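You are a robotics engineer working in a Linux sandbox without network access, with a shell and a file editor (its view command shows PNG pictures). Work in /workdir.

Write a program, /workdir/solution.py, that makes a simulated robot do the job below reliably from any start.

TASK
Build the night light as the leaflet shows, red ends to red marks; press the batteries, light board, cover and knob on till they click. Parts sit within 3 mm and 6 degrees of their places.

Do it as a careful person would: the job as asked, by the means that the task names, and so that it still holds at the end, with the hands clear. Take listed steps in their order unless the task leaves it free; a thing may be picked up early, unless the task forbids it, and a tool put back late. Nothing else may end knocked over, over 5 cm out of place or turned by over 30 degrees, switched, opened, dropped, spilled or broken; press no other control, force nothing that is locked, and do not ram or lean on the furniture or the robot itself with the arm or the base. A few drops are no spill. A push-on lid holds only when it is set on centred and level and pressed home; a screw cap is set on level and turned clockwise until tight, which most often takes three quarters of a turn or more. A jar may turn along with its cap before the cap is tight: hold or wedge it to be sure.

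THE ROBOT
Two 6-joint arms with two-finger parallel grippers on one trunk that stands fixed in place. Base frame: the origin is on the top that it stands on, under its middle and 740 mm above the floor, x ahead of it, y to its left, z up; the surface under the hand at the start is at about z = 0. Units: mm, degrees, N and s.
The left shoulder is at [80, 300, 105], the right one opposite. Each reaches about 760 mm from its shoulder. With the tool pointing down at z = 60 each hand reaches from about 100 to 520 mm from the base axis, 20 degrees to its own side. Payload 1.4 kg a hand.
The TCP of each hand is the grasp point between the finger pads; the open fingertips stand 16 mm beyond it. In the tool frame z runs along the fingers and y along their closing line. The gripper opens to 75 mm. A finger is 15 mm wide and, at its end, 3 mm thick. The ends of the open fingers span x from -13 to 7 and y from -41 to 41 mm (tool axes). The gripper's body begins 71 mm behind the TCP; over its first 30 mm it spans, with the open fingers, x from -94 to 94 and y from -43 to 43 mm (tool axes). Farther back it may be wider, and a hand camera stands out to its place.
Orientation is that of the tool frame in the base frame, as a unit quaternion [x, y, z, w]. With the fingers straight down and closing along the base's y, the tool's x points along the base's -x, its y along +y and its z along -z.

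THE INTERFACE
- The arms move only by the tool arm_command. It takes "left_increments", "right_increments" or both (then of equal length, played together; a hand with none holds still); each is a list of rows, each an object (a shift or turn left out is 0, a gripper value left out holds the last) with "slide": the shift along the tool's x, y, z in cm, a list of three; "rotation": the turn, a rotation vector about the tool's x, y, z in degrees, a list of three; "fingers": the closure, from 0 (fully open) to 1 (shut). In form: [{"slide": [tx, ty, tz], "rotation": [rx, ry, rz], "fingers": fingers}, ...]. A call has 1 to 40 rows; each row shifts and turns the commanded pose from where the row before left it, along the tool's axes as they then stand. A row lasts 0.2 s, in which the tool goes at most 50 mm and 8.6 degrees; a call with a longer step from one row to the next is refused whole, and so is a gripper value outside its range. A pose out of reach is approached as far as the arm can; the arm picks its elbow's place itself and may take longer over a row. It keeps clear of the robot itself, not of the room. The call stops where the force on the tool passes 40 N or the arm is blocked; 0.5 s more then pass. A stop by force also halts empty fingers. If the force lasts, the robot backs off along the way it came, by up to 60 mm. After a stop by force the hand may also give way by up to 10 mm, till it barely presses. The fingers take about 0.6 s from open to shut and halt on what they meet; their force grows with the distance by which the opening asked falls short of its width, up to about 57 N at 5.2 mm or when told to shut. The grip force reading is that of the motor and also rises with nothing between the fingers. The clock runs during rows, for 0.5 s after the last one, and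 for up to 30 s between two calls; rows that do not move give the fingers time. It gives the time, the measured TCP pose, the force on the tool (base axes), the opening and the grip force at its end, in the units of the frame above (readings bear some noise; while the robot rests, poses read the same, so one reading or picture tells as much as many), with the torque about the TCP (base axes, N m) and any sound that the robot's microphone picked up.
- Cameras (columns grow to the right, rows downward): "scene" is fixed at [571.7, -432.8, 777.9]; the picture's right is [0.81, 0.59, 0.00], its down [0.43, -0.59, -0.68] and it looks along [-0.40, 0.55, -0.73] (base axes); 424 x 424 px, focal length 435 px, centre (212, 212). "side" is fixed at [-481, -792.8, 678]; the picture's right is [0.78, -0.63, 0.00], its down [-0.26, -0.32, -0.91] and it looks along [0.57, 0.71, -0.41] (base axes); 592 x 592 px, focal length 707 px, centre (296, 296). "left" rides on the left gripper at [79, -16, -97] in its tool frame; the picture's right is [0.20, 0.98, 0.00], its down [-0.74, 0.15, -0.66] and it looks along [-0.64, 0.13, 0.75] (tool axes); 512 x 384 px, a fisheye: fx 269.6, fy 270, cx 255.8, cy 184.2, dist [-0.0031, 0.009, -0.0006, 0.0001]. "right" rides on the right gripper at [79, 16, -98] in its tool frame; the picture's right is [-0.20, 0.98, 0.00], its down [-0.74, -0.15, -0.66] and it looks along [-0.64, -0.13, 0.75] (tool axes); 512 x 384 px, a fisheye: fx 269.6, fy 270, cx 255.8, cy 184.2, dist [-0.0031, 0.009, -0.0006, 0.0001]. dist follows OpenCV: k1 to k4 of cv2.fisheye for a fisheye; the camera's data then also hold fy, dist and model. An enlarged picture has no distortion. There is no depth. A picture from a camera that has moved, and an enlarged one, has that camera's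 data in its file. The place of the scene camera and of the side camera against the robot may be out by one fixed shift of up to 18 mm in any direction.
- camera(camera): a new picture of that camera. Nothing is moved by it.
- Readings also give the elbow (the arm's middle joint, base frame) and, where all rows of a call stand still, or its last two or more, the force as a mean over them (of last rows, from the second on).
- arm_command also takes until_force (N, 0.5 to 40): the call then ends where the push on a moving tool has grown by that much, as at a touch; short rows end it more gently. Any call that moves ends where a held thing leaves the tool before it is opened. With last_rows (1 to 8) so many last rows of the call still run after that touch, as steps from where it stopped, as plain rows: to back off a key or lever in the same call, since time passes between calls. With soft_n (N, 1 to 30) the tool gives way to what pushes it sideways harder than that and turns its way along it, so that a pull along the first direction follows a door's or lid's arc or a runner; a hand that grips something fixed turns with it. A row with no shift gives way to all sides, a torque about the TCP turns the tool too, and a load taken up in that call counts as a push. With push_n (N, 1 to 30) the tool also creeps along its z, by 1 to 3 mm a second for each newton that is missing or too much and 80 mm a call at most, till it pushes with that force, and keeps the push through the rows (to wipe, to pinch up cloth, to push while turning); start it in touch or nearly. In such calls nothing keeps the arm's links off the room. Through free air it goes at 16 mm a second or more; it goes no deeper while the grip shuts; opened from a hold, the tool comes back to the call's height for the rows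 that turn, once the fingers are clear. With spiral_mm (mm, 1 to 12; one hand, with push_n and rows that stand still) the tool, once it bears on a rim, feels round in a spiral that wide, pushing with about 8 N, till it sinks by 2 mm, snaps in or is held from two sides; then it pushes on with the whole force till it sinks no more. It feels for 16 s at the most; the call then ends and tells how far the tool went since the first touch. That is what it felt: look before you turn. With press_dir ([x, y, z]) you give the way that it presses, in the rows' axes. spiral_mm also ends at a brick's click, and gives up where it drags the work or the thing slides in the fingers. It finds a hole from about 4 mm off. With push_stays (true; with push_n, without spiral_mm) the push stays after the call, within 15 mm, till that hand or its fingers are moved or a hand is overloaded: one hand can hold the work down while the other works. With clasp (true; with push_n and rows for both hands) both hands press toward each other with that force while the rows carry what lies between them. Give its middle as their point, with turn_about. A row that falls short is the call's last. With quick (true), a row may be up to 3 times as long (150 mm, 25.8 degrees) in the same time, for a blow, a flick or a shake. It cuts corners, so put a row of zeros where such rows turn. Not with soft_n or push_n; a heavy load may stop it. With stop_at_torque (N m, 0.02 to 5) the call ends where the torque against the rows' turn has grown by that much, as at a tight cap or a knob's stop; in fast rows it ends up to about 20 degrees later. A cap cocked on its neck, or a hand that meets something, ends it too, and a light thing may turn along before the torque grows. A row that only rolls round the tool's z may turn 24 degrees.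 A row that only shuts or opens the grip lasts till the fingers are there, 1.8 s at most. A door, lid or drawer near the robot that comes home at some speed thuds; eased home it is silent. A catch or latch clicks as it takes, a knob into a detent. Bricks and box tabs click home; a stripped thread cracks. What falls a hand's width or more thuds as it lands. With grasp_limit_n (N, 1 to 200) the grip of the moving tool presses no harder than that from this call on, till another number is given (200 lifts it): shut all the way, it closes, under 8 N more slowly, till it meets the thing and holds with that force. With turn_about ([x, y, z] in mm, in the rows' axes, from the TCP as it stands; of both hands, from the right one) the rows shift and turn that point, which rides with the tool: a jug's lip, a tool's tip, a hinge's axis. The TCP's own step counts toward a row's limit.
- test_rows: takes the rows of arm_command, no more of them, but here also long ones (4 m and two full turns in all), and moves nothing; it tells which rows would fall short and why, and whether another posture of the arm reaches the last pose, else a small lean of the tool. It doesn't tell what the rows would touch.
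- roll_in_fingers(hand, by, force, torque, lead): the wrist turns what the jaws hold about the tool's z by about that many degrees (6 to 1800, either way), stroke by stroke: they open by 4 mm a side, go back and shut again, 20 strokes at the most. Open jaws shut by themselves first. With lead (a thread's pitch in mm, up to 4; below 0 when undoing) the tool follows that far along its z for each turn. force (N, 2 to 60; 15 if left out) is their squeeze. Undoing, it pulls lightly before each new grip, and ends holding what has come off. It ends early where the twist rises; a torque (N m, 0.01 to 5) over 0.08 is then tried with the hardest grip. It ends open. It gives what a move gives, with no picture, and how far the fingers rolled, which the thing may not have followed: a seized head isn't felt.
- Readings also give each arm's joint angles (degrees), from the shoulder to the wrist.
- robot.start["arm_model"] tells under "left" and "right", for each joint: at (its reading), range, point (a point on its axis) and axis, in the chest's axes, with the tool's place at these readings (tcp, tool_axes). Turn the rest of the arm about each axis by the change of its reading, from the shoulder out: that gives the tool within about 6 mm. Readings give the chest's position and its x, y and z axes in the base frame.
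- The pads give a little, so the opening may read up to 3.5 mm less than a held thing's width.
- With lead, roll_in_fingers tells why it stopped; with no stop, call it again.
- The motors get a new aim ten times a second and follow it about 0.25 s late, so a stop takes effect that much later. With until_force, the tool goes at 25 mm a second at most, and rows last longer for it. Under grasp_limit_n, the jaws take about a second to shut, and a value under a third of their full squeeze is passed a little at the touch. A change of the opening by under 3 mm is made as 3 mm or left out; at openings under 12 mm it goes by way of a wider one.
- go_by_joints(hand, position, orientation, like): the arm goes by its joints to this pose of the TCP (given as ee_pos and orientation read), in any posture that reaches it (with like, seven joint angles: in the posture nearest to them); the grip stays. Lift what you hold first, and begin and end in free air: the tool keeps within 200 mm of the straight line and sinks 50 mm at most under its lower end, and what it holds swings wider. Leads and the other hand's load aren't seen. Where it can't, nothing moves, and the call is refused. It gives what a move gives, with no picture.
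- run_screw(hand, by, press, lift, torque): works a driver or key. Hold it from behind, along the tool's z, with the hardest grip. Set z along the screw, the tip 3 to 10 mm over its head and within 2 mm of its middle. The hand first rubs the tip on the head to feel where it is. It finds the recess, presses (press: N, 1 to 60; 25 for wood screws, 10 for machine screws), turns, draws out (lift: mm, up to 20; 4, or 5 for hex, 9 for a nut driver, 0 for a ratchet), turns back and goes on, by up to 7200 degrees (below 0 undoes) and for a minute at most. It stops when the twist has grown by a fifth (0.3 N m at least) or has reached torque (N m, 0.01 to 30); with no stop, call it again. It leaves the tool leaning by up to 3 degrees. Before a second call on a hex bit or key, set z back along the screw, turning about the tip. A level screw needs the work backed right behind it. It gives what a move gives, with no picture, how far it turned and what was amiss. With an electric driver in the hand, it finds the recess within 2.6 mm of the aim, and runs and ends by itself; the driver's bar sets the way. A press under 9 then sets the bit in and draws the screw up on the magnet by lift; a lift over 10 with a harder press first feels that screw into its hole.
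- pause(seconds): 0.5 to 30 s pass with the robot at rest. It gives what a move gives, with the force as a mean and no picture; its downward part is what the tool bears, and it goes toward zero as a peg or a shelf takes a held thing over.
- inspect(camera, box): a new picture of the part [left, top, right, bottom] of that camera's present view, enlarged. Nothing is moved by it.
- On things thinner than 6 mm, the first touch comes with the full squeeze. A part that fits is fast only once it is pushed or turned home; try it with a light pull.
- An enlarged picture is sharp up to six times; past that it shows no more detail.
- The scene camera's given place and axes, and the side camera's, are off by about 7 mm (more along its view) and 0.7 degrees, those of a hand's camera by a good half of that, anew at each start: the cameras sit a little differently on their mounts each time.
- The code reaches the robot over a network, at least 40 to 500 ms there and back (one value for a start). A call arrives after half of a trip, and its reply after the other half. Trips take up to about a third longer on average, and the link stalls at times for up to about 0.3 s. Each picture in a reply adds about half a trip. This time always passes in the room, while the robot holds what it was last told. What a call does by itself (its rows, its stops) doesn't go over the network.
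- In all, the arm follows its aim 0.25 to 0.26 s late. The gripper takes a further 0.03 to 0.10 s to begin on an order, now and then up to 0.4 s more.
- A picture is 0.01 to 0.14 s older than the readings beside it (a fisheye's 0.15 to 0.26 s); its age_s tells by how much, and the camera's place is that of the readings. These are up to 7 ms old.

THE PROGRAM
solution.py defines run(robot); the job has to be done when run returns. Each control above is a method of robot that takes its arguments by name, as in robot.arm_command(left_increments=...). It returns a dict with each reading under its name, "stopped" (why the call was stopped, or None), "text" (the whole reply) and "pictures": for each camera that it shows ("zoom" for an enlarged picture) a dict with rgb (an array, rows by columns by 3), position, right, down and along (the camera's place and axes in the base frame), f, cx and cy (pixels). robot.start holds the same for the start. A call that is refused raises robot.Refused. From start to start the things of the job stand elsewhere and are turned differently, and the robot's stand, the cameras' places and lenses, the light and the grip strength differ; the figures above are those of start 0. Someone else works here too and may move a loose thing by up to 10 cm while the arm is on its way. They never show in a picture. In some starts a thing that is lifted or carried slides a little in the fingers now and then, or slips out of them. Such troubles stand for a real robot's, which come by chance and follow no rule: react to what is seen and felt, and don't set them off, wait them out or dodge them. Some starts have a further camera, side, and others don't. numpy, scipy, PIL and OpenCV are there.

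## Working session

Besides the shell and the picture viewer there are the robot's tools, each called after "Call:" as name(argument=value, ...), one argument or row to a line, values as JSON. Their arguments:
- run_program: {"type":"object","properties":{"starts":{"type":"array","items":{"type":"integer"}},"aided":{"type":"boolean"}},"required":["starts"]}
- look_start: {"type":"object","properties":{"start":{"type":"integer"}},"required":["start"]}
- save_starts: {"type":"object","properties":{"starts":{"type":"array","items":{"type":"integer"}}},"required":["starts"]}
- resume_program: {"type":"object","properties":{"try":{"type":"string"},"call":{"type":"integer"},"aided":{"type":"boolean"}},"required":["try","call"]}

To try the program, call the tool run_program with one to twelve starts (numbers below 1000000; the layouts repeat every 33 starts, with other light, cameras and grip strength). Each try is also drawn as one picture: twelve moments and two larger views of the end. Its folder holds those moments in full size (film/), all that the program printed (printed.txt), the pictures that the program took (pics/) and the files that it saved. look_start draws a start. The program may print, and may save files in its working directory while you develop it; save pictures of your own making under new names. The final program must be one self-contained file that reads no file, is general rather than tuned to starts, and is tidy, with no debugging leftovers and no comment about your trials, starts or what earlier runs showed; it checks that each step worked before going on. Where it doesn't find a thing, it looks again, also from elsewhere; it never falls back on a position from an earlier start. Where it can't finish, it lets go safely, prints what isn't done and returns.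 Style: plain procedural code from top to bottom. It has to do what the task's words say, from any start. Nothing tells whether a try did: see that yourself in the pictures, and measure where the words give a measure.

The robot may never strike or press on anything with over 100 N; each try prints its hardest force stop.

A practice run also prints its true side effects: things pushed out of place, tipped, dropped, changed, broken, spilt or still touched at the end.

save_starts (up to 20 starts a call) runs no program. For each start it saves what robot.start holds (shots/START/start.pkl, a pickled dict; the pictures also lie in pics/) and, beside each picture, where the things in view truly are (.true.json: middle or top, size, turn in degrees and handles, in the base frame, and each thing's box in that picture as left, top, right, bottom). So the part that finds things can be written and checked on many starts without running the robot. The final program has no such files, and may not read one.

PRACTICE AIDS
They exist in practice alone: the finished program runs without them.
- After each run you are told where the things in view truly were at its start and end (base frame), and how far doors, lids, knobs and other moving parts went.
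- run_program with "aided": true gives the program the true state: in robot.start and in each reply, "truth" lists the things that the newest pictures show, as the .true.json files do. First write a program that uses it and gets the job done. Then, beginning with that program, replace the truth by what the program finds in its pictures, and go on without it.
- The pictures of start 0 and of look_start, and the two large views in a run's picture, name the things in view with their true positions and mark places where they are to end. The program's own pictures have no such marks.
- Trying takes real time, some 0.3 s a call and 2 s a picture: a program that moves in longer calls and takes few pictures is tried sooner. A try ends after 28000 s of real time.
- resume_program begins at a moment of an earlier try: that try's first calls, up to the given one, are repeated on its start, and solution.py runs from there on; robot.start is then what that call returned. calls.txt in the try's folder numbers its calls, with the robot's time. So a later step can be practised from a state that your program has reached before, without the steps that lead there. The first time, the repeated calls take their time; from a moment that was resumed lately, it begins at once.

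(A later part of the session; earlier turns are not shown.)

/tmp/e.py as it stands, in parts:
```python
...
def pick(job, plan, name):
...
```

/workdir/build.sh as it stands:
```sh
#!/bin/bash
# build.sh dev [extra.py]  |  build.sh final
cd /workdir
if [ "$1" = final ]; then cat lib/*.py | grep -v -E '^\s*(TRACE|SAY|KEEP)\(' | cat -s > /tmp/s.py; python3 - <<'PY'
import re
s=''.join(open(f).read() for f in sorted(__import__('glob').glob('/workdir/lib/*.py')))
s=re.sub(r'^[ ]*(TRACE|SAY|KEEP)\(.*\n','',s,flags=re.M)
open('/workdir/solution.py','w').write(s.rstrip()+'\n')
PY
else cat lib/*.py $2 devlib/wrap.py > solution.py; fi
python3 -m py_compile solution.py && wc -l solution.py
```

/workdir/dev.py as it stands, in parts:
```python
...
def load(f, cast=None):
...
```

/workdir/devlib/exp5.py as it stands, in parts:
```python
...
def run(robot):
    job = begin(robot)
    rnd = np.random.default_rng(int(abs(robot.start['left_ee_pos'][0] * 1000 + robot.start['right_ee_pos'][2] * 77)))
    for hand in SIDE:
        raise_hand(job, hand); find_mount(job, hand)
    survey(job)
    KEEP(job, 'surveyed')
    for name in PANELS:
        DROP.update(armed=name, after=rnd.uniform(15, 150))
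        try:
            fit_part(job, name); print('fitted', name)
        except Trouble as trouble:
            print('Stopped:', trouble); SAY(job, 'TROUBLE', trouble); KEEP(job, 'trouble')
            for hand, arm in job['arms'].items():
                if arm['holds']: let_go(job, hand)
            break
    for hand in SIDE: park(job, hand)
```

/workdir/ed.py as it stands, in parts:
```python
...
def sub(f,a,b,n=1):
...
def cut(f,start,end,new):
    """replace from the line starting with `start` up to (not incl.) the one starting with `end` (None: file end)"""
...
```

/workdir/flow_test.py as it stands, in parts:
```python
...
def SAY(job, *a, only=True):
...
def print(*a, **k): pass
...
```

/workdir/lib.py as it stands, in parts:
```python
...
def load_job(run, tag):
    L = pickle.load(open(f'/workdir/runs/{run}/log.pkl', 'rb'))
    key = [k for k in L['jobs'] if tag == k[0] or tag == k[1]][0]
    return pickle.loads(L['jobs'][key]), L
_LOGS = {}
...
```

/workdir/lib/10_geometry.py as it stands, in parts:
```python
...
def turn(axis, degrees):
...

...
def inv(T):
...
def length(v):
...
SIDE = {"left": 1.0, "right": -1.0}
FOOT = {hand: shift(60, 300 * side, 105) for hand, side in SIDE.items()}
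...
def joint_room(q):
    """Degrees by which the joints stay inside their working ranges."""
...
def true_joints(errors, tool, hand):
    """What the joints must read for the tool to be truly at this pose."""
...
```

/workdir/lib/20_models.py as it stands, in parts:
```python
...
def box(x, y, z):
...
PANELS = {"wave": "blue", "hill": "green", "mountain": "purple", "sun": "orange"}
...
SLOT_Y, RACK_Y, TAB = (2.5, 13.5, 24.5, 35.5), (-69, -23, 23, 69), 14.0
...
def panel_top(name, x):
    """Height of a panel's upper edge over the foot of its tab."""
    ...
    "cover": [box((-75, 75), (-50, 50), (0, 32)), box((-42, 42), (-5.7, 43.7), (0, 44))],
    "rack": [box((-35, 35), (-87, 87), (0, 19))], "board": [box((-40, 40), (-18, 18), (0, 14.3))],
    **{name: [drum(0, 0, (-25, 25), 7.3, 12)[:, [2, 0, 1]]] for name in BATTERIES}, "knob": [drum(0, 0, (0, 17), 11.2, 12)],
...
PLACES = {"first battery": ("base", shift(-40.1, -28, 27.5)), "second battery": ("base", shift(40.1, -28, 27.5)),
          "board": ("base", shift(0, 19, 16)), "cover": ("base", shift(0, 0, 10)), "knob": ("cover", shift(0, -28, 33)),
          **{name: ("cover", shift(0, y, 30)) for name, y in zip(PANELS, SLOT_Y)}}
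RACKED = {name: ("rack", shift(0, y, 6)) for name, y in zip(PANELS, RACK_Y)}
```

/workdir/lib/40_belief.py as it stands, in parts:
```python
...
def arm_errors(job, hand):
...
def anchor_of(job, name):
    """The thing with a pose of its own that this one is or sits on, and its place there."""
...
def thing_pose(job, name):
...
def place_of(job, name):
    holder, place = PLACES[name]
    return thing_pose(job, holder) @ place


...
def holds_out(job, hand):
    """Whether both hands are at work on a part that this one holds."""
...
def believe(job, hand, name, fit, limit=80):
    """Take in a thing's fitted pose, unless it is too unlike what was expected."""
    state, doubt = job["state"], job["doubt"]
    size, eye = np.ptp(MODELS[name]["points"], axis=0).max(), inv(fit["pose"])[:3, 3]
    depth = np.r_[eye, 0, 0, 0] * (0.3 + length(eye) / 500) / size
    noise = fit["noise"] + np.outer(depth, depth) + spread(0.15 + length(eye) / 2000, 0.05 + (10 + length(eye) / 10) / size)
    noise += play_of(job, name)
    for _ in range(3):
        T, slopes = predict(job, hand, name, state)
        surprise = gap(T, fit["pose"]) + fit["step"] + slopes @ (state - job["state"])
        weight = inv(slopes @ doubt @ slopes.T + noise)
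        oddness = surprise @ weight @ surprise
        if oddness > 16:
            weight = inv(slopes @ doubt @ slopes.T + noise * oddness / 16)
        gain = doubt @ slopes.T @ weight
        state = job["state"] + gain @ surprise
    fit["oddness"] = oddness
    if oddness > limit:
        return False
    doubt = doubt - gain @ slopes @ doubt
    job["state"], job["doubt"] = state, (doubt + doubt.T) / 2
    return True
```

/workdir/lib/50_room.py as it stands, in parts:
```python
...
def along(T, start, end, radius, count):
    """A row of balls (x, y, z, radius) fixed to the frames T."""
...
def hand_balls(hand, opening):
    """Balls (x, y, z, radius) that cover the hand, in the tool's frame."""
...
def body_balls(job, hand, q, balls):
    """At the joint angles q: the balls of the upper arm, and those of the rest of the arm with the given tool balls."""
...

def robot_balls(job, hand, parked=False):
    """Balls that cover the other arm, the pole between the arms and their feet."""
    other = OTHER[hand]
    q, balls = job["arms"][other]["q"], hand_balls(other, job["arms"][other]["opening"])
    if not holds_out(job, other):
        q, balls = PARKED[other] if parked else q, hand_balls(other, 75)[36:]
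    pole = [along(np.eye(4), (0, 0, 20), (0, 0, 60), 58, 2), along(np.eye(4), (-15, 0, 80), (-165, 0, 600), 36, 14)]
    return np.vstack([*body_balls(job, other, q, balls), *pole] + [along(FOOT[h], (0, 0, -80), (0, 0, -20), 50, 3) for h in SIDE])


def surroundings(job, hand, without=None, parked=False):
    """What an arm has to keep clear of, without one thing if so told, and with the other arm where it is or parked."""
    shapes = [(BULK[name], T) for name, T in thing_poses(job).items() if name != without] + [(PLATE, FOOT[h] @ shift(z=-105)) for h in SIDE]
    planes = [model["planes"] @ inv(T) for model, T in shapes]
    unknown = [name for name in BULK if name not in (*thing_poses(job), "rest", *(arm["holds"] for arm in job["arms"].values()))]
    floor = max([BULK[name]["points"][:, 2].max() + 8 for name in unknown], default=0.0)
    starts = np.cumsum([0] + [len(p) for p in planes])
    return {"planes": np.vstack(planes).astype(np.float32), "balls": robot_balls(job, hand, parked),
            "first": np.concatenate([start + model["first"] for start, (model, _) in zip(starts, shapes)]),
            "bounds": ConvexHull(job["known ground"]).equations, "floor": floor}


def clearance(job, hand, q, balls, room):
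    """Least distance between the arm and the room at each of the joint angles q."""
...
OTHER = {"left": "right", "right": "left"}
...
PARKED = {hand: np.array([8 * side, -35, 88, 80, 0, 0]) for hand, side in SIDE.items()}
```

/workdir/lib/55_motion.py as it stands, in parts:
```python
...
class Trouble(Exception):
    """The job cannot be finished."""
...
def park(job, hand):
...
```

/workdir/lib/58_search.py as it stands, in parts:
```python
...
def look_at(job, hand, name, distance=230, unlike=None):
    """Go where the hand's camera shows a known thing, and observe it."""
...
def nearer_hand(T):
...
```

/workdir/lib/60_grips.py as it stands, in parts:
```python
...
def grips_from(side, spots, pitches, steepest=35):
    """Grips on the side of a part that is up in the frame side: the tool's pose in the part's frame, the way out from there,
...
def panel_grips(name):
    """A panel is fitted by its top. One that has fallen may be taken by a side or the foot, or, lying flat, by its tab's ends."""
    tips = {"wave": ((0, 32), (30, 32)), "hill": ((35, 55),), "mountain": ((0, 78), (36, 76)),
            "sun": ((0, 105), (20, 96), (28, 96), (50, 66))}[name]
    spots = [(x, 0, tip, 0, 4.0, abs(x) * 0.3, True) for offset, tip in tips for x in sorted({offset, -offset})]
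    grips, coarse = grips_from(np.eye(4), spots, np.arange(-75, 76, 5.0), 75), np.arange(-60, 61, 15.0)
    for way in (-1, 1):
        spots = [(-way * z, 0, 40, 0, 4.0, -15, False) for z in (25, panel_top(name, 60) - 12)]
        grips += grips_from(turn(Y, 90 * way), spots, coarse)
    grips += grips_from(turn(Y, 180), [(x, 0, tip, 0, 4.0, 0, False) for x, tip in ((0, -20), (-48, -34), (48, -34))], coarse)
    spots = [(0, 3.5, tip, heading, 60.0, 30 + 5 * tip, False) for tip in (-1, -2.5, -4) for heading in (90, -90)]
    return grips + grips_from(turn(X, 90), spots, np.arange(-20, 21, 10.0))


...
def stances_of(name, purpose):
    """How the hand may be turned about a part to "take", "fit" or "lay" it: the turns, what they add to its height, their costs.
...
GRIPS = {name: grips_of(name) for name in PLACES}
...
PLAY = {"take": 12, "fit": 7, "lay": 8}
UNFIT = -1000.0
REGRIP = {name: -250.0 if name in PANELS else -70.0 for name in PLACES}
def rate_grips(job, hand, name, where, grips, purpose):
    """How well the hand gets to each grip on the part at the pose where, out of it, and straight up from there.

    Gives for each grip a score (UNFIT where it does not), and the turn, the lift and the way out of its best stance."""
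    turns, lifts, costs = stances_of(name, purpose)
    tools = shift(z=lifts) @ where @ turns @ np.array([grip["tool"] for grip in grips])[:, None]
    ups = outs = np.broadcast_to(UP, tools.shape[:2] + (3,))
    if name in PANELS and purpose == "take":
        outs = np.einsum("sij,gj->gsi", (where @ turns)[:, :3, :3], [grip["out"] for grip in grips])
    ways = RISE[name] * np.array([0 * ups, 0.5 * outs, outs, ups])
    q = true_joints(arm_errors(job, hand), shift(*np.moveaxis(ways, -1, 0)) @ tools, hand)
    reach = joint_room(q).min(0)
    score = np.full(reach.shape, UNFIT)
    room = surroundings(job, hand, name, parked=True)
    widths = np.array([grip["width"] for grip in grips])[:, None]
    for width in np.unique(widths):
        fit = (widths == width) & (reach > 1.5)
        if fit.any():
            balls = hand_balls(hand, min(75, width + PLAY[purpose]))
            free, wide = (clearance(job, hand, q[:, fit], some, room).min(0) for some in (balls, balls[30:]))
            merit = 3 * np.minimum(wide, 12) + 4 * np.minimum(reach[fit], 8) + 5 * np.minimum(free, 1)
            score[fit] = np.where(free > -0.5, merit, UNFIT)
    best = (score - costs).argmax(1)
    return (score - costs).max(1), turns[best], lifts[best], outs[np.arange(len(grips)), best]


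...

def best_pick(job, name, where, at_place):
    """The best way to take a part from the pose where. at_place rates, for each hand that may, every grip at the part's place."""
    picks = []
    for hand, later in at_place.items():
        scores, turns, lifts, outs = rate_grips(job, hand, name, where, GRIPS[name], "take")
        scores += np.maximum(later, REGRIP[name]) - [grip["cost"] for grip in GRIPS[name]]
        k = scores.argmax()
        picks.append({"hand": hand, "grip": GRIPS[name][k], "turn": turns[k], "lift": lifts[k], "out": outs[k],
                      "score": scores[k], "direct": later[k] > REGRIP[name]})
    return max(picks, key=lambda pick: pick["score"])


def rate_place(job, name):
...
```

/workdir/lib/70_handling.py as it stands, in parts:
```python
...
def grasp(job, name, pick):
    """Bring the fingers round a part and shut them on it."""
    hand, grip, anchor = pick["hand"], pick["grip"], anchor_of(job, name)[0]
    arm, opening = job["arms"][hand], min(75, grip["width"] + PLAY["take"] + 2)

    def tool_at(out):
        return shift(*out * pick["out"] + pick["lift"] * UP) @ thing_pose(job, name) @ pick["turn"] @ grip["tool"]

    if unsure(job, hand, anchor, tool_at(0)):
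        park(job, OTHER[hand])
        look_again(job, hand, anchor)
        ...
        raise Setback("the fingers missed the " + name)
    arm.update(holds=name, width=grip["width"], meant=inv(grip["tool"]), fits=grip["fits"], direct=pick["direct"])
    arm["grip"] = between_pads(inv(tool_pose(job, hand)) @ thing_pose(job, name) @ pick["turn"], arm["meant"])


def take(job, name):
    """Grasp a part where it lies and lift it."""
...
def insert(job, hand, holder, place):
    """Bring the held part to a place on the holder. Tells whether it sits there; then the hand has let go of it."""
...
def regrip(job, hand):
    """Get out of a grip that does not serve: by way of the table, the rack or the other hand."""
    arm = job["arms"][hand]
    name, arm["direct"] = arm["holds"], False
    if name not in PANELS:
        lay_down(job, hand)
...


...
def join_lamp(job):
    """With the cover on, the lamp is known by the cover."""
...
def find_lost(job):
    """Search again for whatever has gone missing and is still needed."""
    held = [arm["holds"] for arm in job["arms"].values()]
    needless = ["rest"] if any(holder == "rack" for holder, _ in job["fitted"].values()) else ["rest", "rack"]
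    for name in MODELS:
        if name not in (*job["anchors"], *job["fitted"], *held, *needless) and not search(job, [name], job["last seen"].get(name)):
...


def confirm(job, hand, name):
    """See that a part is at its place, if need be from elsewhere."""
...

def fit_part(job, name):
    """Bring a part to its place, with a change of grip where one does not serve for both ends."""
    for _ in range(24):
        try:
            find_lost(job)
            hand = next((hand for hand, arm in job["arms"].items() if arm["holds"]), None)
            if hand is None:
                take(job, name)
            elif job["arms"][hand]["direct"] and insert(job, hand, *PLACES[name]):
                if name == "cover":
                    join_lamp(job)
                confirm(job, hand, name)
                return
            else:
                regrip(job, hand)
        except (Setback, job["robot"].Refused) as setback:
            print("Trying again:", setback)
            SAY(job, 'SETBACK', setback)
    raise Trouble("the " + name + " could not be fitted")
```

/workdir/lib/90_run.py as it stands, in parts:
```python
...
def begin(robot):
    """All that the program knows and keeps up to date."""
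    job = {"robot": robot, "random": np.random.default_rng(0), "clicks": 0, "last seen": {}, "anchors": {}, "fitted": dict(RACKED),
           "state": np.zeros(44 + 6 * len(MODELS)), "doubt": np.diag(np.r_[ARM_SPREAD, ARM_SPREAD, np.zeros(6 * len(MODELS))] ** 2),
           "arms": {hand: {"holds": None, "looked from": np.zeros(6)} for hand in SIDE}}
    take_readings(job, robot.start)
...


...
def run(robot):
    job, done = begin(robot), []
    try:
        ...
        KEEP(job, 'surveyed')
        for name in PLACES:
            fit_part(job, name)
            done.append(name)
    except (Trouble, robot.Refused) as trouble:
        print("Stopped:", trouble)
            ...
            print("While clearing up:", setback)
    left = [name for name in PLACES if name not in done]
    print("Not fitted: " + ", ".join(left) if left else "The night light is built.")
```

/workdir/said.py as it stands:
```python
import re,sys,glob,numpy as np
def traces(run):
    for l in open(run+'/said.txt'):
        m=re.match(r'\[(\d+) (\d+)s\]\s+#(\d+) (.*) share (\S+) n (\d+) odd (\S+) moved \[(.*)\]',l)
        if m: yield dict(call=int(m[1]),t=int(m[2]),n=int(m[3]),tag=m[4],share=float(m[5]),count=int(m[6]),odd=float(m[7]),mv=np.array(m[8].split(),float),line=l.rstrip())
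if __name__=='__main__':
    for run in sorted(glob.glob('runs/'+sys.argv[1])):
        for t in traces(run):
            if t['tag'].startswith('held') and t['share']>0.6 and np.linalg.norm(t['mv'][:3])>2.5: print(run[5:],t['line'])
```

```bash
cd /workdir; for r in 015_start48 016_start36 016_start42 016_start43; do echo == $r; grep -B5 -A3 "slipped out" runs/$r/said.txt | cut -c1-150 | grep -v "mark "; done; python3 - <<'EOF'
import pickle,glob,re,numpy as np
for run in '015_start48 016_start36 016_start42 016_start43'.split():
    d=pickle.load(open('/workdir/runs/%s/log.pkl'%run,'rb'))
    for i,(n,kw,r,t) in enumerate(d['log']):
        if r.get('stopped') and 'le' in r['stopped']:
            h=[k for k in kw if 'increments' in k][0].split('_')[0]
            prev=[e[2] for e in d['log'][:i] if 'time_s' in e[2] and h+'_ee_pos' in e[2]][-1]
            print(run,i,r['stopped'],len(kw[h+'_increments']),prev[h+'_ee_pos'],r[h+'_ee_pos'],r['time_s']-prev['time_s'],r.get('heard'))
EOF
```

```text
== 015_start48
[43 76s]   #17 observe first battery share 0.99 n 119 odd 6 moved [ 0.5  3.4  2.2  0.5 -0.4 -0.3]
[45 78s]   #18 observe first battery share 0.99 n 150 odd 1 moved [ 1.1  0.2  2.2 -0.2 -0.1  0.1]
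[49 84s]     unsettled [ 0.1 -0.7  1.2 -0.  -0.   0.1]
[50 86s] closed first battery 12.9 [ 0.3 -1.2  1.   0.2  0.   0.1]
[51 88s]   STOPPED stopped in row 6 (left hand): the held thing left the tool; the commanded pose is now the measured one 0.0
[51 88s] SETBACK the first battery slipped out of the fingers
[54 91s]   #19 found 0.84 True first battery share 0.86 n 91 odd 3 moved [-1.2 -1.7 -2.3  0.6 -0.   5.2]
[54 91s] ===== first battery left score 141 True pitch 10
--
[167 288s] ===== cover left score 141 True pitch 10
[169 297s]   #51 observe cover share 0.97 n 355 odd 3 moved [-0.6  4.5  1.8  0.6  0.2  0. ]
[173 305s] closed cover 49.0 [-0.1 -0.2  0.2  0.   0.1 -0.1]
[175 308s]   #52 held cover share 0.74 n 221 odd -1 moved [ 0.3  0.5  1.4  1.3  0.3 -0.3]
[176 311s]   STOPPED stopped in row 10 (left hand): the held thing left the tool; the commanded pose is now the measured one 0.0
[176 311s] SETBACK the cover slipped out of the fingers
[179 313s]   #53 found 0.61 True cover share 0.95 n 326 odd 0 moved [-1.3 -2.4  0.5  0.2  0.1  5.3]
[179 313s] ===== cover left score 141 True pitch 10
== 016_start36
[174 375s]   #44 observe board share 0.90 n 283 odd 1 moved [ 0.6 -0.8  0.5 -0.2  0.1 -0. ]
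[174 375s] ===== cover left score 1 False pitch 5
[176 380s]   #45 observe cover share 1.00 n 386 odd 4 moved [-2.  -1.9 -0.4  0.   0.   0.4]
[178 385s] closed cover 49.2 [-0.9  0.1  0.2 -0.1 -0.2  0.1]
[179 388s]   STOPPED stopped in row 10 (left hand): the held thing left the tool; the commanded pose is now the measured one 0.0
[179 388s] SETBACK the cover slipped out of the fingers
[182 390s]   #46 found 0.67 True cover share 0.98 n 314 odd 0 moved [ 1.   1.9 -0.1 -0.  -0.1 -3.2]
[182 390s] ===== cover left score 1 False pitch 5
== 016_start42
[288 581s]   #83 observe wave share 0.99 n 72 odd 1 moved [-1.  -0.1 -0.3  0.4 -0.1  0. ]
[288 581s] ===== hill right score 136 True pitch 0
[291 593s]   #84 observe hill share 0.75 n 79 odd 1 moved [ 0.9  0.4 -0.1  0.2 -0.6 -0. ]
[294 598s] closed hill 3.1 [-0.5  0.  -0.8 -0.2  0.2  0.1]
[295 600s]   STOPPED stopped in row 6 (right hand): the held thing left the tool; the commanded pose is now the measured one 0.0
[295 600s] SETBACK the hill slipped out of the fingers
== 016_start43
[89 193s]   #24 observe second battery share 0.91 n 85 odd 2 moved [-0.5 -0.2 -2.8 -0.5  0.1 -0.5]
[91 198s]   #25 observe second battery share 0.96 n 132 odd 1 moved [-0.9  0.3 -0.7  0.  -0.1 -0.3]
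[94 204s] closed second battery 12.7 [ 0.9  0.2  0.5  0.1 -0.1 -0.1]
[96 206s]   #26 held second battery share 1.00 n 85 odd -1 moved [0.3 0.2 1.2 0.  0.4 0.1]
[97 209s]   STOPPED stopped in row 9 (left hand): the held thing left the tool; the commanded pose is now the measured one 0.0
[97 209s] SETBACK the second battery slipped out of the fingers
[100 212s]   #27 found 0.81 True second battery share 0.98 n 97 odd 0 moved [ 2.3  0.5 -1.7 -0.1  0.4 -2.5]
[100 212s] ===== second battery left score 146 True pitch 0
015_start48 51 stopped in row 6 (left hand): the held thing left the tool; the commanded pose is now the measured one 9 [530.6, 323.3, 16.4] [530.9, 324.0, 40.4] 2.200000000000003 None
015_start48 176 stopped in row 10 (left hand): the held thing left the tool; the commanded pose is now the measured one 37 [411.9, 436.0, 98.5] [415.5, 350.8, 113.4] 3.1000000000000227 None
016_start36 179 stopped in row 10 (left hand): the held thing left the tool; the commanded pose is now the measured one 12 [373.3, 432.6, 50.7] [376.2, 433.2, 98.3] 3.0 None
016_start42 295 stopped in row 6 (right hand): the held thing left the tool; the commanded pose is now the measured one 6 [327.6, -410.0, 75.8] [328.8, -410.9, 94.9] 2.0 None
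016_start43 97 stopped in row 9 (left hand): the held thing left the tool; the commanded pose is now the measured one 40 [82.9, 623.4, 56.4] [161.7, 605.8, 59.6] 2.6999999999999886 None
```

```bash
cd /workdir; cat ed.py; cat flow_test.py; cat panel_eval.py | head -5; cat regress.py | head -30
```

```text
import os
os.chdir('/workdir')
def sub(f,a,b,n=1):
    f = f if '/' in f else [os.path.join('lib',x) for x in sorted(os.listdir('lib')) if x.startswith(f)][0]
    s=open(f).read(); assert s.count(a)>=1,(f,a); open(f,'w').write(s.replace(a,b) if n==0 else s.replace(a,b,n))
def cut(f,start,end,new):
    """replace from the line starting with `start` up to (not incl.) the one starting with `end` (None: file end)"""
    f = f if '/' in f else [os.path.join('lib',x) for x in sorted(os.listdir('lib')) if x.startswith(f)][0]
    s=open(f).read(); i=s.index(start); j=len(s) if end is None else s.index(end,i+1)
    open(f,'w').write(s[:i]+new+s[j:])
"""Runs fit_part with a kinematic stand-in for the robot. flow_test.py MODE SEED starts..   MODE = all | flat | lean"""
exec(open('/workdir/lib.py').read())
from multiprocessing import Pool
OUT = []
def SAY(job, *a, only=True):
    if a[0] == '=====': OUT.append('%s:%s%s%s' % (a[1][:3], a[2][0], a[3][6:], '' if a[4] else '~'))
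    if a[0] == '===== handover': OUT.append('H%s%s%s' % (a[2][0], a[3][6:], '' if a[4] else '~'))
    if a[0] == 'SETBACK': OUT.append('[%s]' % a[1])
    if a[0] == 'try' and a[1] in PANELS: OUT.append('' if a[2] == 'cover' and a[4] == 5 else '(%s%d)' % (a[2], a[4]))
_print = print
def print(*a, **k): pass
WIDTH = [0]
def send(job, hand, joints, opening=None, **options):
    arm = job['arms'][hand]; arm['aim'] = np.array(joints[-1]); arm['q'] = arm['aim'] - 0.17 * np.clip((arm['aim'] - arm['q']) / 0.25, -1, 1)
    if opening is not None: arm['opening'] = opening or WIDTH[0]
real_grasp = grasp
def grasp(job, name, pick): WIDTH[0] = pick['grip']['width']; real_grasp(job, name, pick)
def observe(job, hand, name): job['doubt'][:] = 0; return True
def observe_held(*a): pass
def press(job, hand): job['clicks'] += 1
class Fake: Refused = ZeroDivisionError
def make_job(s, seed):
    rng = np.random.default_rng(seed * 100 + s); st = pickle.load(open(f'shots/{s}/start.pkl', 'rb')); L = layout(s)
    job = {'robot': Fake, 'clicks': 0, 'last seen': {}, 'random': rng, 'anchors': {}, 'fitted': dict(RACKED), 'state': np.zeros(44 + 6 * len(MODELS)), 'doubt': np.zeros((44 + 6 * len(MODELS),) * 2), 'arms': {}}
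    for h in SIDE:
        p = st['pictures'].get(h) or pickle.load(open('shots/0/start.pkl', 'rb'))['pictures'][h]; lens = prepare(p)
        m = inv(read_pose(st if h in st['pictures'] else pickle.load(open('shots/0/start.pkl', 'rb')), h)) @ lens['camera']
        job['arms'][h] = {'q': PARKED[h] * 1.0, 'aim': PARKED[h] * 1.0, 'holds': None, 'opening': 75, 'droop': np.zeros(6), 'force': 0, 'lens': lens, 'mount': m}
        if seed: job['state'][ARM_PART[h][:6]] = rng.normal(0, 1, 6) * [1.5, 1.5, 1.5, 2.5, 2.5, 2.5]
    for n, T in L.items():
        if n not in PANELS: job['anchors'][n] = T
    for n in ['leaflet', *MARKS]:
        if n not in L: job['anchors'][n] = shift(1200, 0, 0)
    job['known ground'] = np.vstack([[T[:2, 3] for h in SIDE for T in (FOOT[h], FOOT[h] @ shift(-70, -30 * SIDE[h]))], [st[h + '_ee_pos'][:2] for h in SIDE], [T[:2, 3] for n, T in L.items()]])
    return job
def sim(a):
    mode, seed, s = a
    job = make_job(s, seed); OUT.clear(); t = time.time(); rng = job['random']
    names = list(PLACES)
    if mode != 'all':
        k = 5 + rng.integers(4)
        for n in names[:k]:
            forget(job, n); job['fitted'][n] = PLACES[n]
            if n == 'cover': join_lamp(job)
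        name = names[k]; names = [name]; R = thing_pose(job, 'rack')
        for _ in range(200):
            if mode == 'flat': T = R @ shift(rng.normal(0, 50), RACKED[name][1][1, 3] + rng.normal(0, 60), 2) @ turn(Z, rng.normal(0, 25)) @ turn(X, rng.choice([-90, 90]))
            else: T = R @ shift(rng.normal(0, 30), RACKED[name][1][1, 3] + rng.normal(0, 30), rng.choice([2, 8])) @ turn(Z, rng.normal(0, 15)) @ turn(X, rng.uniform(-65, 65))
            forget(job, name); room = surroundings(job, 'left'); P = apply(T, np.vstack([load_balls(name, np.eye(4))[:, :3]]))
            free = np.maximum.reduceat(P @ room['planes'][:, :3].T + room['planes'][:, 3], room['first'], axis=1).min()
            if mode == 'flat' and free < 0 and rng.random() < 0.2:
                T = shift(z=19) @ T; free = np.maximum.reduceat((P + (0, 0, 19.2)) @ room['planes'][:, :3].T + room['planes'][:, 3], room['first'], axis=1).min()
            if free > 0: break
        expect(job, name, T, spread(0, 0)); OUT.append('d=%d z=%d tilt=%d' % (min(length(T[:2, 3] - FOOT[h][:2, 3]) for h in SIDE), T[2, 3], np.degrees(np.arcsin(abs(T[2, 1])))))
    try:
        for name in names: fit_part(job, name)
    except Trouble as e: OUT.append('**' + str(e))
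    _print('%2d' % s, ' '.join(o for o in OUT if o)[:260], '%.0fs' % (time.time() - t), flush=True)
if __name__ == '__main__':
    with Pool(2) as p: p.map(sim, [(sys.argv[1], int(sys.argv[2]), s) for s in ([int(a) for a in sys.argv[3:]] or range(33))], 1)
exec(open('/workdir/lib.py').read())
import re
def flat(G):
    nrm = G[:3, 1] * np.sign(G[1, 1])
    F = PAD @ nudge(np.r_[0, 0, 0, np.degrees(np.cross(nrm, (0, 1, 0)))]) @ inv(PAD) @ G
exec(open('/workdir/lib.py').read())
from said import traces
import collections
out = {}
for run in sorted(glob.glob('runs/01[56]_*'))[::2]:
    seen = collections.Counter()
    for tr in traces(run):
        tag = tr['tag'].replace('UNSEEN', 'observe')
        if not tag.startswith(('observe', 'held')) or 'rack' in tag: continue
        seen[tag] += 1
        if seen[tag] > 2: continue
        t, pic, others, hand = load_trace(run[5:], tr['n'])
        f = fit_pose(pic, MODELS[t['name']], t['fit']['pose'], spread(1, 0.5), others, reaches=(5, 4, 3))
        out[run, tr['n'], tag.replace('first ', '').replace('second ', '')] = f['share'], f['pose']
pickle.dump(out, open(sys.argv[1], 'wb'))
if len(sys.argv) > 2:
    old = pickle.load(open(sys.argv[2], 'rb')); c = collections.defaultdict(list)
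    for k in out: c[k[2]].append((old[k][0], out[k][0], length(gap(old[k][1], out[k][1])[:3])))
    for k, v in sorted(c.items()):
        v = np.array(v); print('%-18s' % k, len(v), 'old', np.percentile(v[:, 0], [0, 25, 50]), 'new', np.percentile(v[:, 1], [0, 25, 50]), 'shift', np.percentile(v[:, 2], [50, 100]))
```

```bash
cd /workdir; cat > t.py <<'EOF'
from lib import *
import matplotlib
EOF
python3 t.py 2>&1 | tail -1; cat > t.py <<'EOF'
from lib import *
for s in (4,6,8):
    job,L=load_job('017_start%d'%s,'trouble')
    name='wave'; T=thing_pose(job,name); R=thing_pose(job,'rack')
    print(s,'pos',T[:3,3],'normal',T[:3,1],'up',T[:3,2],'in rack frame',(inv(R)@T)[:3,3],(inv(R)@T)[:3,2], 'dist',[length(T[:2,3]-FOOT[h][:2,3]).round() for h in SIDE])
    grips=GRIPS[name]
    for hand in SIDE:
        turns,lifts,costs=stances_of(name,'take')
        tools=T@turns@np.array([g['tool'] for g in grips])[:,None]
        q=true_joints(arm_errors(job,hand),tools,hand); jr=joint_room(q)
        room=surroundings(job,hand,name,parked=True)
        res=[]
        for i,j in zip(*np.nonzero(jr>1.5)):
            b=hand_balls(hand,min(75,grips[i]['width']+12))
            res.append((clearance(job,hand,q[i,j][None],b,room)[0].round(1),i,j,grips[i]['width'],grips[i]['out']))
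        res.sort(key=lambda r:-r[0]); print(hand,len(res),res[:3])
EOF
python3 t.py; rm -f v/*.png; python3 mont.py v/a.png 3 512 $(for s in 4 6 8; do ls runs/017_start$s/t*.jpg | tail -1; done)  $(for s in 4 6 8; do ls runs/017_start$s/film/* | tail -1; done)
```

```text
ModuleNotFoundError: No module named 'matplotlib'
4 pos [ 179.3  -226.66    6.99] normal [-0.11 -0.04  0.99] up [-0.91 -0.41 -0.12] in rack frame [ -5.56 -82.46   7.12] [-0.05 -0.99 -0.12] dist [np.float64(540.0), np.float64(140.0)]
left 124 [(np.float64(-35.7), np.int64(119), np.int64(3), 4.0, array([1., 0., 0.])), (np.float64(-36.0), np.int64(140), np.int64(3), 4.0, array([ 0.,  0., -1.])), (np.float64(-37.4), np.int64(148), np.int64(3), 4.0, array([ 0.,  0., -1.]))]
right 448 [(np.float64(-10.1), np.int64(164), np.int64(5), 60.0, array([ 0., -1.,  0.])), (np.float64(-10.7), np.int64(174), np.int64(5), 60.0, array([ 0., -1.,  0.])), (np.float64(-11.4), np.int64(184), np.int64(5), 60.0, array([ 0., -1.,  0.]))]
6 pos [ 226.92 -120.17   -0.85] normal [0.01 0.02 1.  ] up [-0.91  0.41 -0.  ] in rack frame [-64.62 -95.5   -0.48] [-0.38 -0.92 -0.  ] dist [np.float64(452.0), np.float64(245.0)]
left 42 [(np.float64(-0.5), np.int64(161), np.int64(5), 60.0, array([ 0., -1.,  0.])), (np.float64(-0.8), np.int64(161), np.int64(1), 60.0, array([ 0., -1.,  0.])), (np.float64(-1.0), np.int64(162), np.int64(1), 60.0, array([ 0., -1.,  0.]))]
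right 198 [(np.float64(-0.5), np.int64(161), np.int64(5), 60.0, array([ 0., -1.,  0.])), (np.float64(-0.6), np.int64(160), np.int64(5), 60.0, array([ 0., -1.,  0.])), (np.float64(-0.7), np.int64(159), np.int64(5), 60.0, array([ 0., -1.,  0.]))]
8 pos [ 413.74 -345.4     5.4 ] normal [-0.13 -0.71  0.7 ] up [0.12 0.69 0.72] in rack frame [  4.71 -59.66   5.43] [-0.01  0.7   0.72] dist [np.float64(736.0), np.float64(357.0)]
left 204 [(np.float64(-6.2), np.int64(99), np.int64(3), 4.0, array([-1.,  0.,  0.])), (np.float64(-6.9), np.int64(99), np.int64(1), 4.0, array([-1.,  0.,  0.])), (np.float64(-9.6), np.int64(99), np.int64(5), 4.0, array([-1.,  0.,  0.]))]
right 239 [(np.float64(-4.2), np.int64(158), np.int64(1), 60.0, array([ 0., -1.,  0.])), (np.float64(-4.2), np.int64(158), np.int64(3), 60.0, array([ 0., -1.,  0.])), (np.float64(-4.2), np.int64(159), np.int64(1), 60.0, array([ 0., -1.,  0.]))]
```

View /workdir/v/a.png

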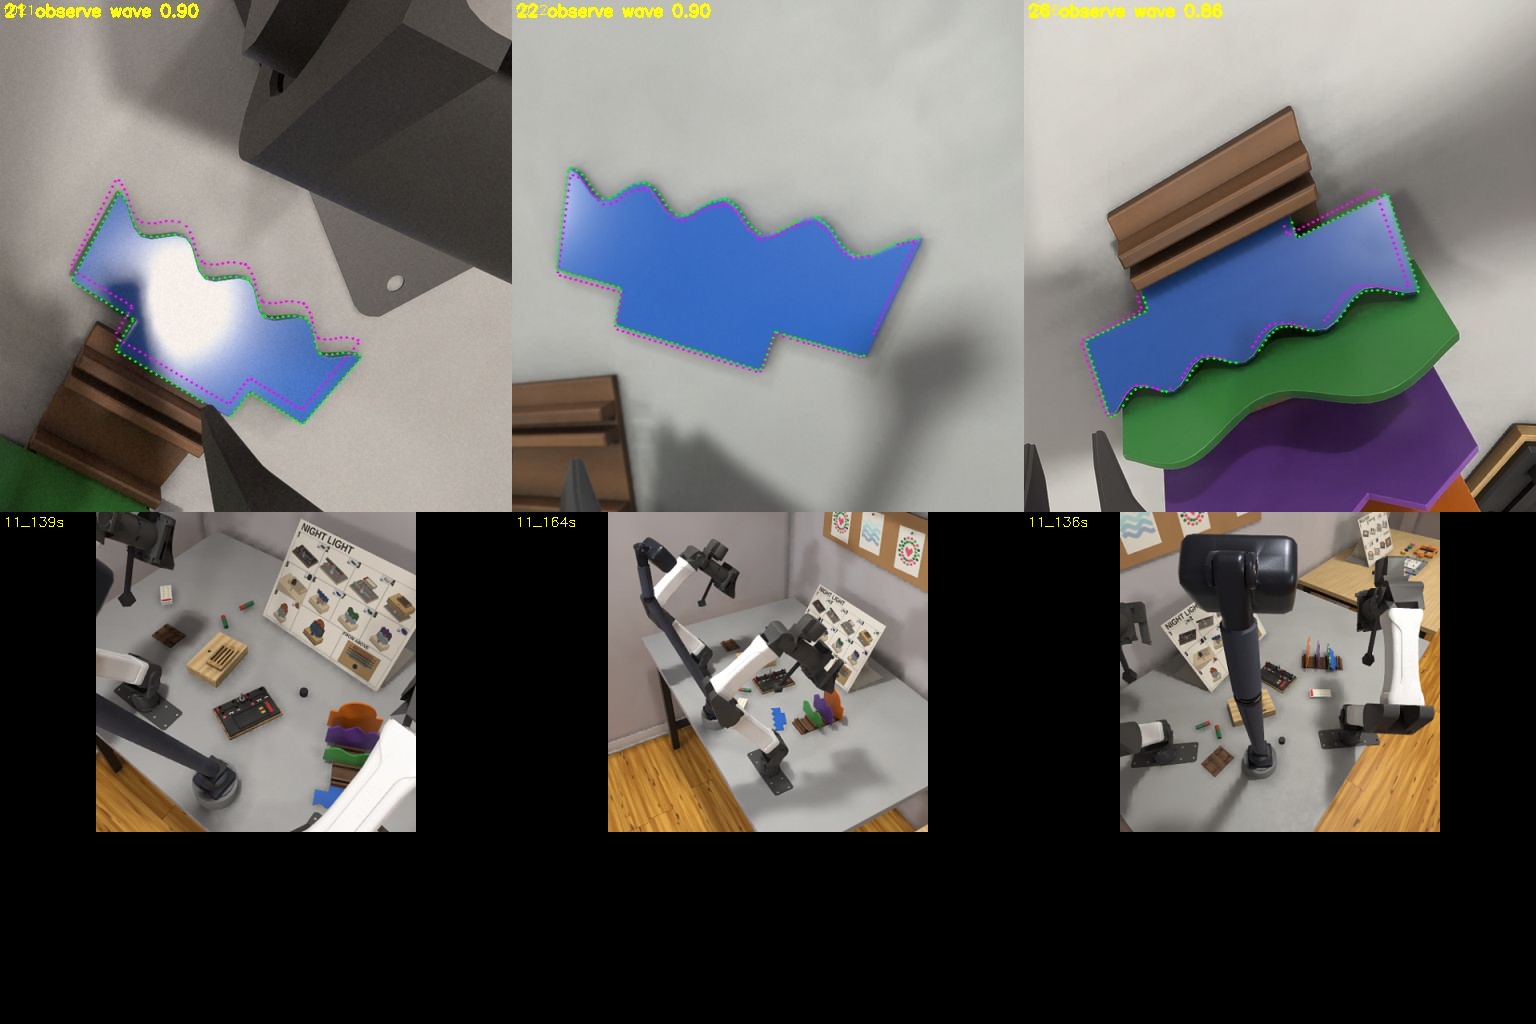

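```bash
cd /workdir; rm -rf /tmp/lib_c6; cp -r lib /tmp/lib_c6; python3 - <<'EOF'
from ed import *
sub('20','''    "rack": [box((-35, 35), (-87, 87), (0, 19))], "board": [box((-40, 40), (-18, 18), (0, 14.3))],''',
'''    "rack": [box((-35, 35), (-87, 87), (0, 6))] + [box((-35, 35), (y - 8.5, y + 8.5), (0, 19)) for y in RACK_Y],
    "board": [box((-40, 40), (-18, 18), (0, 14.3))],''')
cut('50','def robot_balls','def surroundings','''def robot_balls(job, hand, parked=False):
    """Balls that cover the other arm, the pole between the arms and their feet."""
    other = OTHER[hand]
    q, balls, berth = job["arms"][other]["q"], hand_balls(other, job["arms"][other]["opening"]), 0
    if not holds_out(job, other):
        q, balls, berth = PARKED[other] if parked else q, hand_balls(other, 75)[36:], 16
    pole = [along(np.eye(4), (0, 0, 20), (0, 0, 60), 58, 2), along(np.eye(4), (-15, 0, 80), (-165, 0, 600), 36, 14)]
    feet = [along(FOOT[h], (0, 0, -80), (0, 0, -20), 50, 3) for h in SIDE]
    return np.vstack([np.vstack(body_balls(job, other, q, balls)) + (0, 0, 0, berth), *pole, *feet])


''')
sub('60','''One that has fallen may be taken by a side or the foot, or, lying flat, by its tab's ends."""''','''One that has fallen may be taken by a side or the foot, or, lying flat, by two edges."""''')
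sub('60','''    spots = [(0, 3.5, tip, heading, 60.0, 30 + 5 * tip, False) for tip in (-1, -2.5, -4) for heading in (90, -90)]
    return grips + grips_from(turn(X, 90), spots, np.arange(-20, 21, 10.0))
''','''    spans = [(0, 3.5, 90, 60.0), (0, 7, 90, 60.0)]
    for x in {"wave": (0, -45, 45), "hill": (0, -38, 38), "mountain": (), "sun": (-51, 51)}[name]:
        foot, top = TAB * (abs(x) > 30), panel_top(name, x + np.arange(-5, 6)).max()
        spans.append((x, (foot + top) / 2, 0, top - foot))
    spots = [(x, z, tip, heading + flip, width, 30 + 5 * tip + 0.2 * abs(x), False)
             for x, z, heading, width in spans for flip in (0, 180) for tip in (-1, -2.5)]
    return grips + grips_from(turn(X, 90), spots, (-45, -30, -15, 0, 15, 30, 45))
''')
sub('60','UNFIT = -1000.0','UNFIT = -2000.0')
sub('60','''            score[fit] = np.where(free > -0.5, merit, UNFIT)
''','''            brushes = (free > -4) & (wide > -0.5) & (purpose == "take")
            score[fit] = np.where(free > -0.5, merit, np.where(brushes, merit - 300 + 30 * free, UNFIT))
''')
sub('60','''    Gives for each grip a score (UNFIT where it does not), and the turn, the lift and the way out of its best stance."""''',
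'''    Gives for each grip a score (UNFIT where it does not, very low where the fingertips brush something on their way in),
    and the turn, the lift and the way out of its best stance."""''')
sub('40','''    holder, place = PLACES[name]
    return thing_pose(job, holder) @ place
''','''    holder, place = job["goals"][name]
    return thing_pose(job, holder) @ place


def at_place(job, name):
    return anchor_of(job, name)[0] == anchor_of(job, job["goals"][name][0])[0]
''')
s=open('lib/60_grips.py').read().replace('at_place','fit_scores'); open('lib/60_grips.py','w').write(s)
sub('70','fits=grip["fits"], direct=pick["direct"])','fits=grip["fits"], attempts=3 * pick["direct"])')
sub('70','''    name, arm["direct"] = arm["holds"], False
''','''    name, arm["attempts"] = arm["holds"], 0
''')
cut('70','def fit_part',None,'''def fit_part(job, name):
    """Bring a part to its place, with a change of grip where one does not serve for both ends."""
    for _ in range(24):
        try:
            find_lost(job)
            if at_place(job, name):
                return
            hand = next((hand for hand, arm in job["arms"].items() if arm["holds"]), None)
            if hand is None:
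                take(job, name)
                continue
            job["arms"][hand]["attempts"] -= 1
            if job["arms"][hand]["attempts"] >= 0 and insert(job, hand, *job["goals"][name]):
                if name == "cover":
                    join_lamp(job)
                confirm(job, hand, name)
            else:
                regrip(job, hand)
        except (Setback, job["robot"].Refused) as setback:
            print("Trying again:", setback)
            SAY(job, 'SETBACK', setback)
    raise Trouble("the " + name + " could not be fitted")


def panel_amiss(job):
    """Look over the finished lamp. Gives a panel that no longer sits right, or None."""
    hand = nearer_hand(thing_pose(job, "cover"))
    park(job, OTHER[hand])
    look_at(job, hand, "cover", 280)
    for name in PANELS:
        try:
            confirm(job, hand, name)
        except Setback as setback:
            print("Trying again:", setback)
            return name
    return None


def make_room(job, name):
    """Put the panels behind this one back into the rack, so that the fingers can get at it."""
    for other in list(PANELS)[:list(PANELS).index(name):-1]:
        job["goals"][other] = RACKED[other]
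        fit_part(job, other)
        job["goals"][other] = PLACES[other]


''')
sub('90','''"anchors": {}, "fitted": dict(RACKED),
''','''"anchors": {},
           "fitted": dict(RACKED), "goals": dict(PLACES),
''')
sub('90','''    job, done = begin(robot), []''','''    job = begin(robot)''')
sub('90','''        for name in PLACES:
            fit_part(job, name)
            done.append(name)
''','''        for _ in range(3):
            for name in PLACES:
                fit_part(job, name)
            amiss = panel_amiss(job)
            if amiss is None:
                break
            make_room(job, amiss)
''')
sub('90','''    left = [name for name in PLACES if name not in done]''','''    left = [name for name in PLACES if anchor_of(job, name)[0] != anchor_of(job, "base")[0]]''')
sub('./flow_test.py',"'fitted': dict(RACKED),","'fitted': dict(RACKED), 'goals': dict(PLACES),")
sub('./lib.py',"    return pickle.loads(L['jobs'][key]), L","    return {'goals': dict(PLACES), **pickle.loads(L['jobs'][key])}, L")
EOF
cat > t.py <<'EOF'
from lib import *
for s in (4,6,8):
    job,L=load_job('017_start%d'%s,'trouble'); t=time.time()
    p=best_pick(job,'wave',thing_pose(job,'wave'),rate_place(job,'wave'))
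    print(s,p['hand'],p['score'],p['grip']['width'],p['grip']['out'],p['grip']['tool'][:3,3],p['grip']['tool'][:3,2],time.time()-t)
print({n:len(g) for n,g in GRIPS.items()})
EOF
python3 t.py; python3 flow_test.py all 0
```

```text
4 right -227.40889629589574 29.0 [ 0. -1.  0.] [ 45.  -13.5  28.5] [ 0.  1. -0.] 1.24688720703125
6 right -214.12229344459786 29.0 [ 0. -1.  0.] [-45.  -15.   28.5] [ 0.  1. -0.] 0.7827351093292236
8 right -615.5355111290394 29.0 [ 0. -1.  0.] [-52.78 -14.56  28.5 ] [ 0.71  0.71 -0.  ] 0.7717454433441162
{'first battery': 160, 'second battery': 160, 'board': 200, 'cover': 200, 'knob': 20, 'wave': 296, 'hill': 265, 'mountain': 212, 'sun': 392}
 1 fir:l130 sec:l124 boa:l132 cov:l146 kno:l146 wav:l140 hil:l136 mou:l121 sun:r120 10s
 0 fir:l128 sec:l128 boa:l-62~ boa:l132 cov:l144 kno:l146 wav:l140 hil:l130 mou:l123 sun:l120 16s
 2 fir:l119 sec:l128 boa:l128 cov:l146 kno:l141 wav:l140 hil:l136 mou:l122 sun:r120 10s
 3 fir:l-14~ fir:l130 sec:l-5~ sec:l129 boa:l112 cov:l3~ cov:l144 kno:l146 wav:l140 hil:l130 mou:l123 sun:l106 23s
 4 fir:l131 sec:l99 boa:l3~ boa:r115 cov:l146 kno:l146 wav:r140 hil:l124 mou:l123 sun:l125 19s
 5 fir:l134 sec:l146 boa:l130 cov:l137 kno:l146 wav:l140 hil:l127 mou:l87 sun:l87 11s
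 6 fir:l87 sec:r144 boa:r128 cov:l146 kno:l146 wav:l127 hil:r129 mou:r123 sun:r130 13s
 7 fir:l146 sec:l146 boa:l132 cov:l146 kno:l146 wav:l139 hil:l130 mou:l123 sun:l130 12s
 8 fir:l81 sec:r144 boa:r132 cov:r144 kno:r138 wav:r140 hil:r130 mou:r123 sun:r138 11s
10 fir:l134 sec:l146 boa:l3~ boa:l132 cov:l130 kno:l146 wav:l140 hil:l136 mou:l123 sun:l141 12s
 9 fir:l3~ fir:r146 sec:r136 boa:l1~ boa:r128 cov:r146 kno:l134 wav:r140 hil:r136 mou:r128 sun:r124 19s
11 fir:l146 sec:l128 boa:l133 cov:l146 kno:l146 wav:r140 hil:r133 mou:r123 sun:r138 12s
12 fir:l134 sec:r69 boa:r132 cov:r146 kno:r146 wav:r140 hil:r136 mou:r126 sun:r120 14s
13 fir:l124 sec:r146 boa:l-2~ boa:r132 cov:r141 kno:r138 wav:r140 hil:r136 mou:r124 sun:r135 19s
14 fir:r146 sec:r141 boa:r132 cov:r146 kno:l138 wav:r140 hil:r136 mou:r127 sun:r122 14s
15 fir:l-76~ fir:l141 sec:l134 boa:l-61~ boa:l132 cov:l144 kno:l146 wav:l140 hil:l130 mou:l123 sun:l131 13s
16 fir:l133 sec:l-7~ sec:r141 boa:r126 cov:l146 kno:l146 wav:r140 hil:l119 mou:l109 sun:l94 18s
18 fir:l139 sec:l130 boa:l-9~ boa:l130 cov:l141 kno:l146 wav:l138 hil:l130 mou:l108 sun:l67 11s
17 fir:l3~ fir:r146 sec:l3~ sec:r144 boa:r132 cov:r146 kno:l125 wav:r140 hil:r136 mou:r121 sun:r108 20s
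19 fir:l112 sec:l133 boa:r130 cov:l144 kno:l146 wav:r140 hil:r136 mou:r133 sun:r119 13s
20 fir:r136 sec:l120 boa:l100 cov:r146 kno:r144 wav:r140 hil:r136 mou:r126 sun:r113 12s
21 fir:r143 sec:l141 boa:r132 cov:r146 kno:l146 wav:r140 hil:r136 mou:r127 sun:r108 12s
22 fir:r144 sec:r94 boa:r83 cov:r146 kno:r141 wav:r140 hil:r136 mou:r123 sun:r140 11s
24 fir:l120 sec:l146 boa:l90 cov:l146 kno:l146 wav:l140 hil:l136 mou:l112 sun:l107 10s
23 fir:l138 sec:r135 boa:r130 cov:r144 kno:r146 wav:r140 hil:r136 mou:r127 sun:r130 13s
25 fir:l105 sec:l146 boa:l132 cov:l144 kno:l146 wav:r140 hil:r130 mou:r123 sun:r138 12s
26 fir:l146 sec:l139 boa:l132 cov:l146 kno:l144 wav:r140 hil:r130 mou:r122 sun:r134 13s
27 fir:r109 sec:l134 boa:r-2~ boa:l128 cov:l3~ cov:l134 kno:r141 wav:r140 hil:r136 mou:r133 sun:r123 16s
28 fir:l3~ fir:l146 sec:l115 boa:l132 cov:l146 kno:l146 wav:l140 hil:l130 mou:l123 sun:l138 15s
30 fir:l130 sec:r116 boa:l125 cov:r120 kno:l146 wav:r140 hil:r136 mou:r112 sun:r94 12s
29 fir:l134 sec:r146 boa:r126 cov:r146 kno:r146 wav:r140 hil:r133 mou:r96 sun:l74 14s
32 fir:l96 sec:l132 boa:l130 cov:l144 kno:l146 wav:r140 hil:r131 mou:l123 sun:r134 13s
31 fir:l119 sec:l-5~ sec:r128 boa:l130 cov:l146 kno:l146 wav:l140 hil:l136 mou:l123 sun:l134 15s
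```

```bash
cd /workdir; python3 - <<'EOF'
from ed import *
sub('70','''    needless = ["rest"] if any(holder == "rack" for holder, _ in job["fitted"].values()) else ["rest", "rack"]
''','''    holders = [holder for holder, _ in (*job["fitted"].values(), *job["goals"].values())]
    needless = ["rest"] if "rack" in holders else ["rest", "rack"]
''')
sub('90','''        for _ in range(3):
            for name in PLACES:
                fit_part(job, name)
            amiss = panel_amiss(job)
            if amiss is None:
                break
            make_room(job, amiss)
''','''        for name in PLACES:
            fit_part(job, name)
        for _ in range(2):
            amiss = panel_amiss(job)
            if amiss is None:
                break
            make_room(job, amiss)
            for name in PANELS:
                fit_part(job, name)
''')
EOF
./build.sh dev
```

```text
2099 solution.py
```

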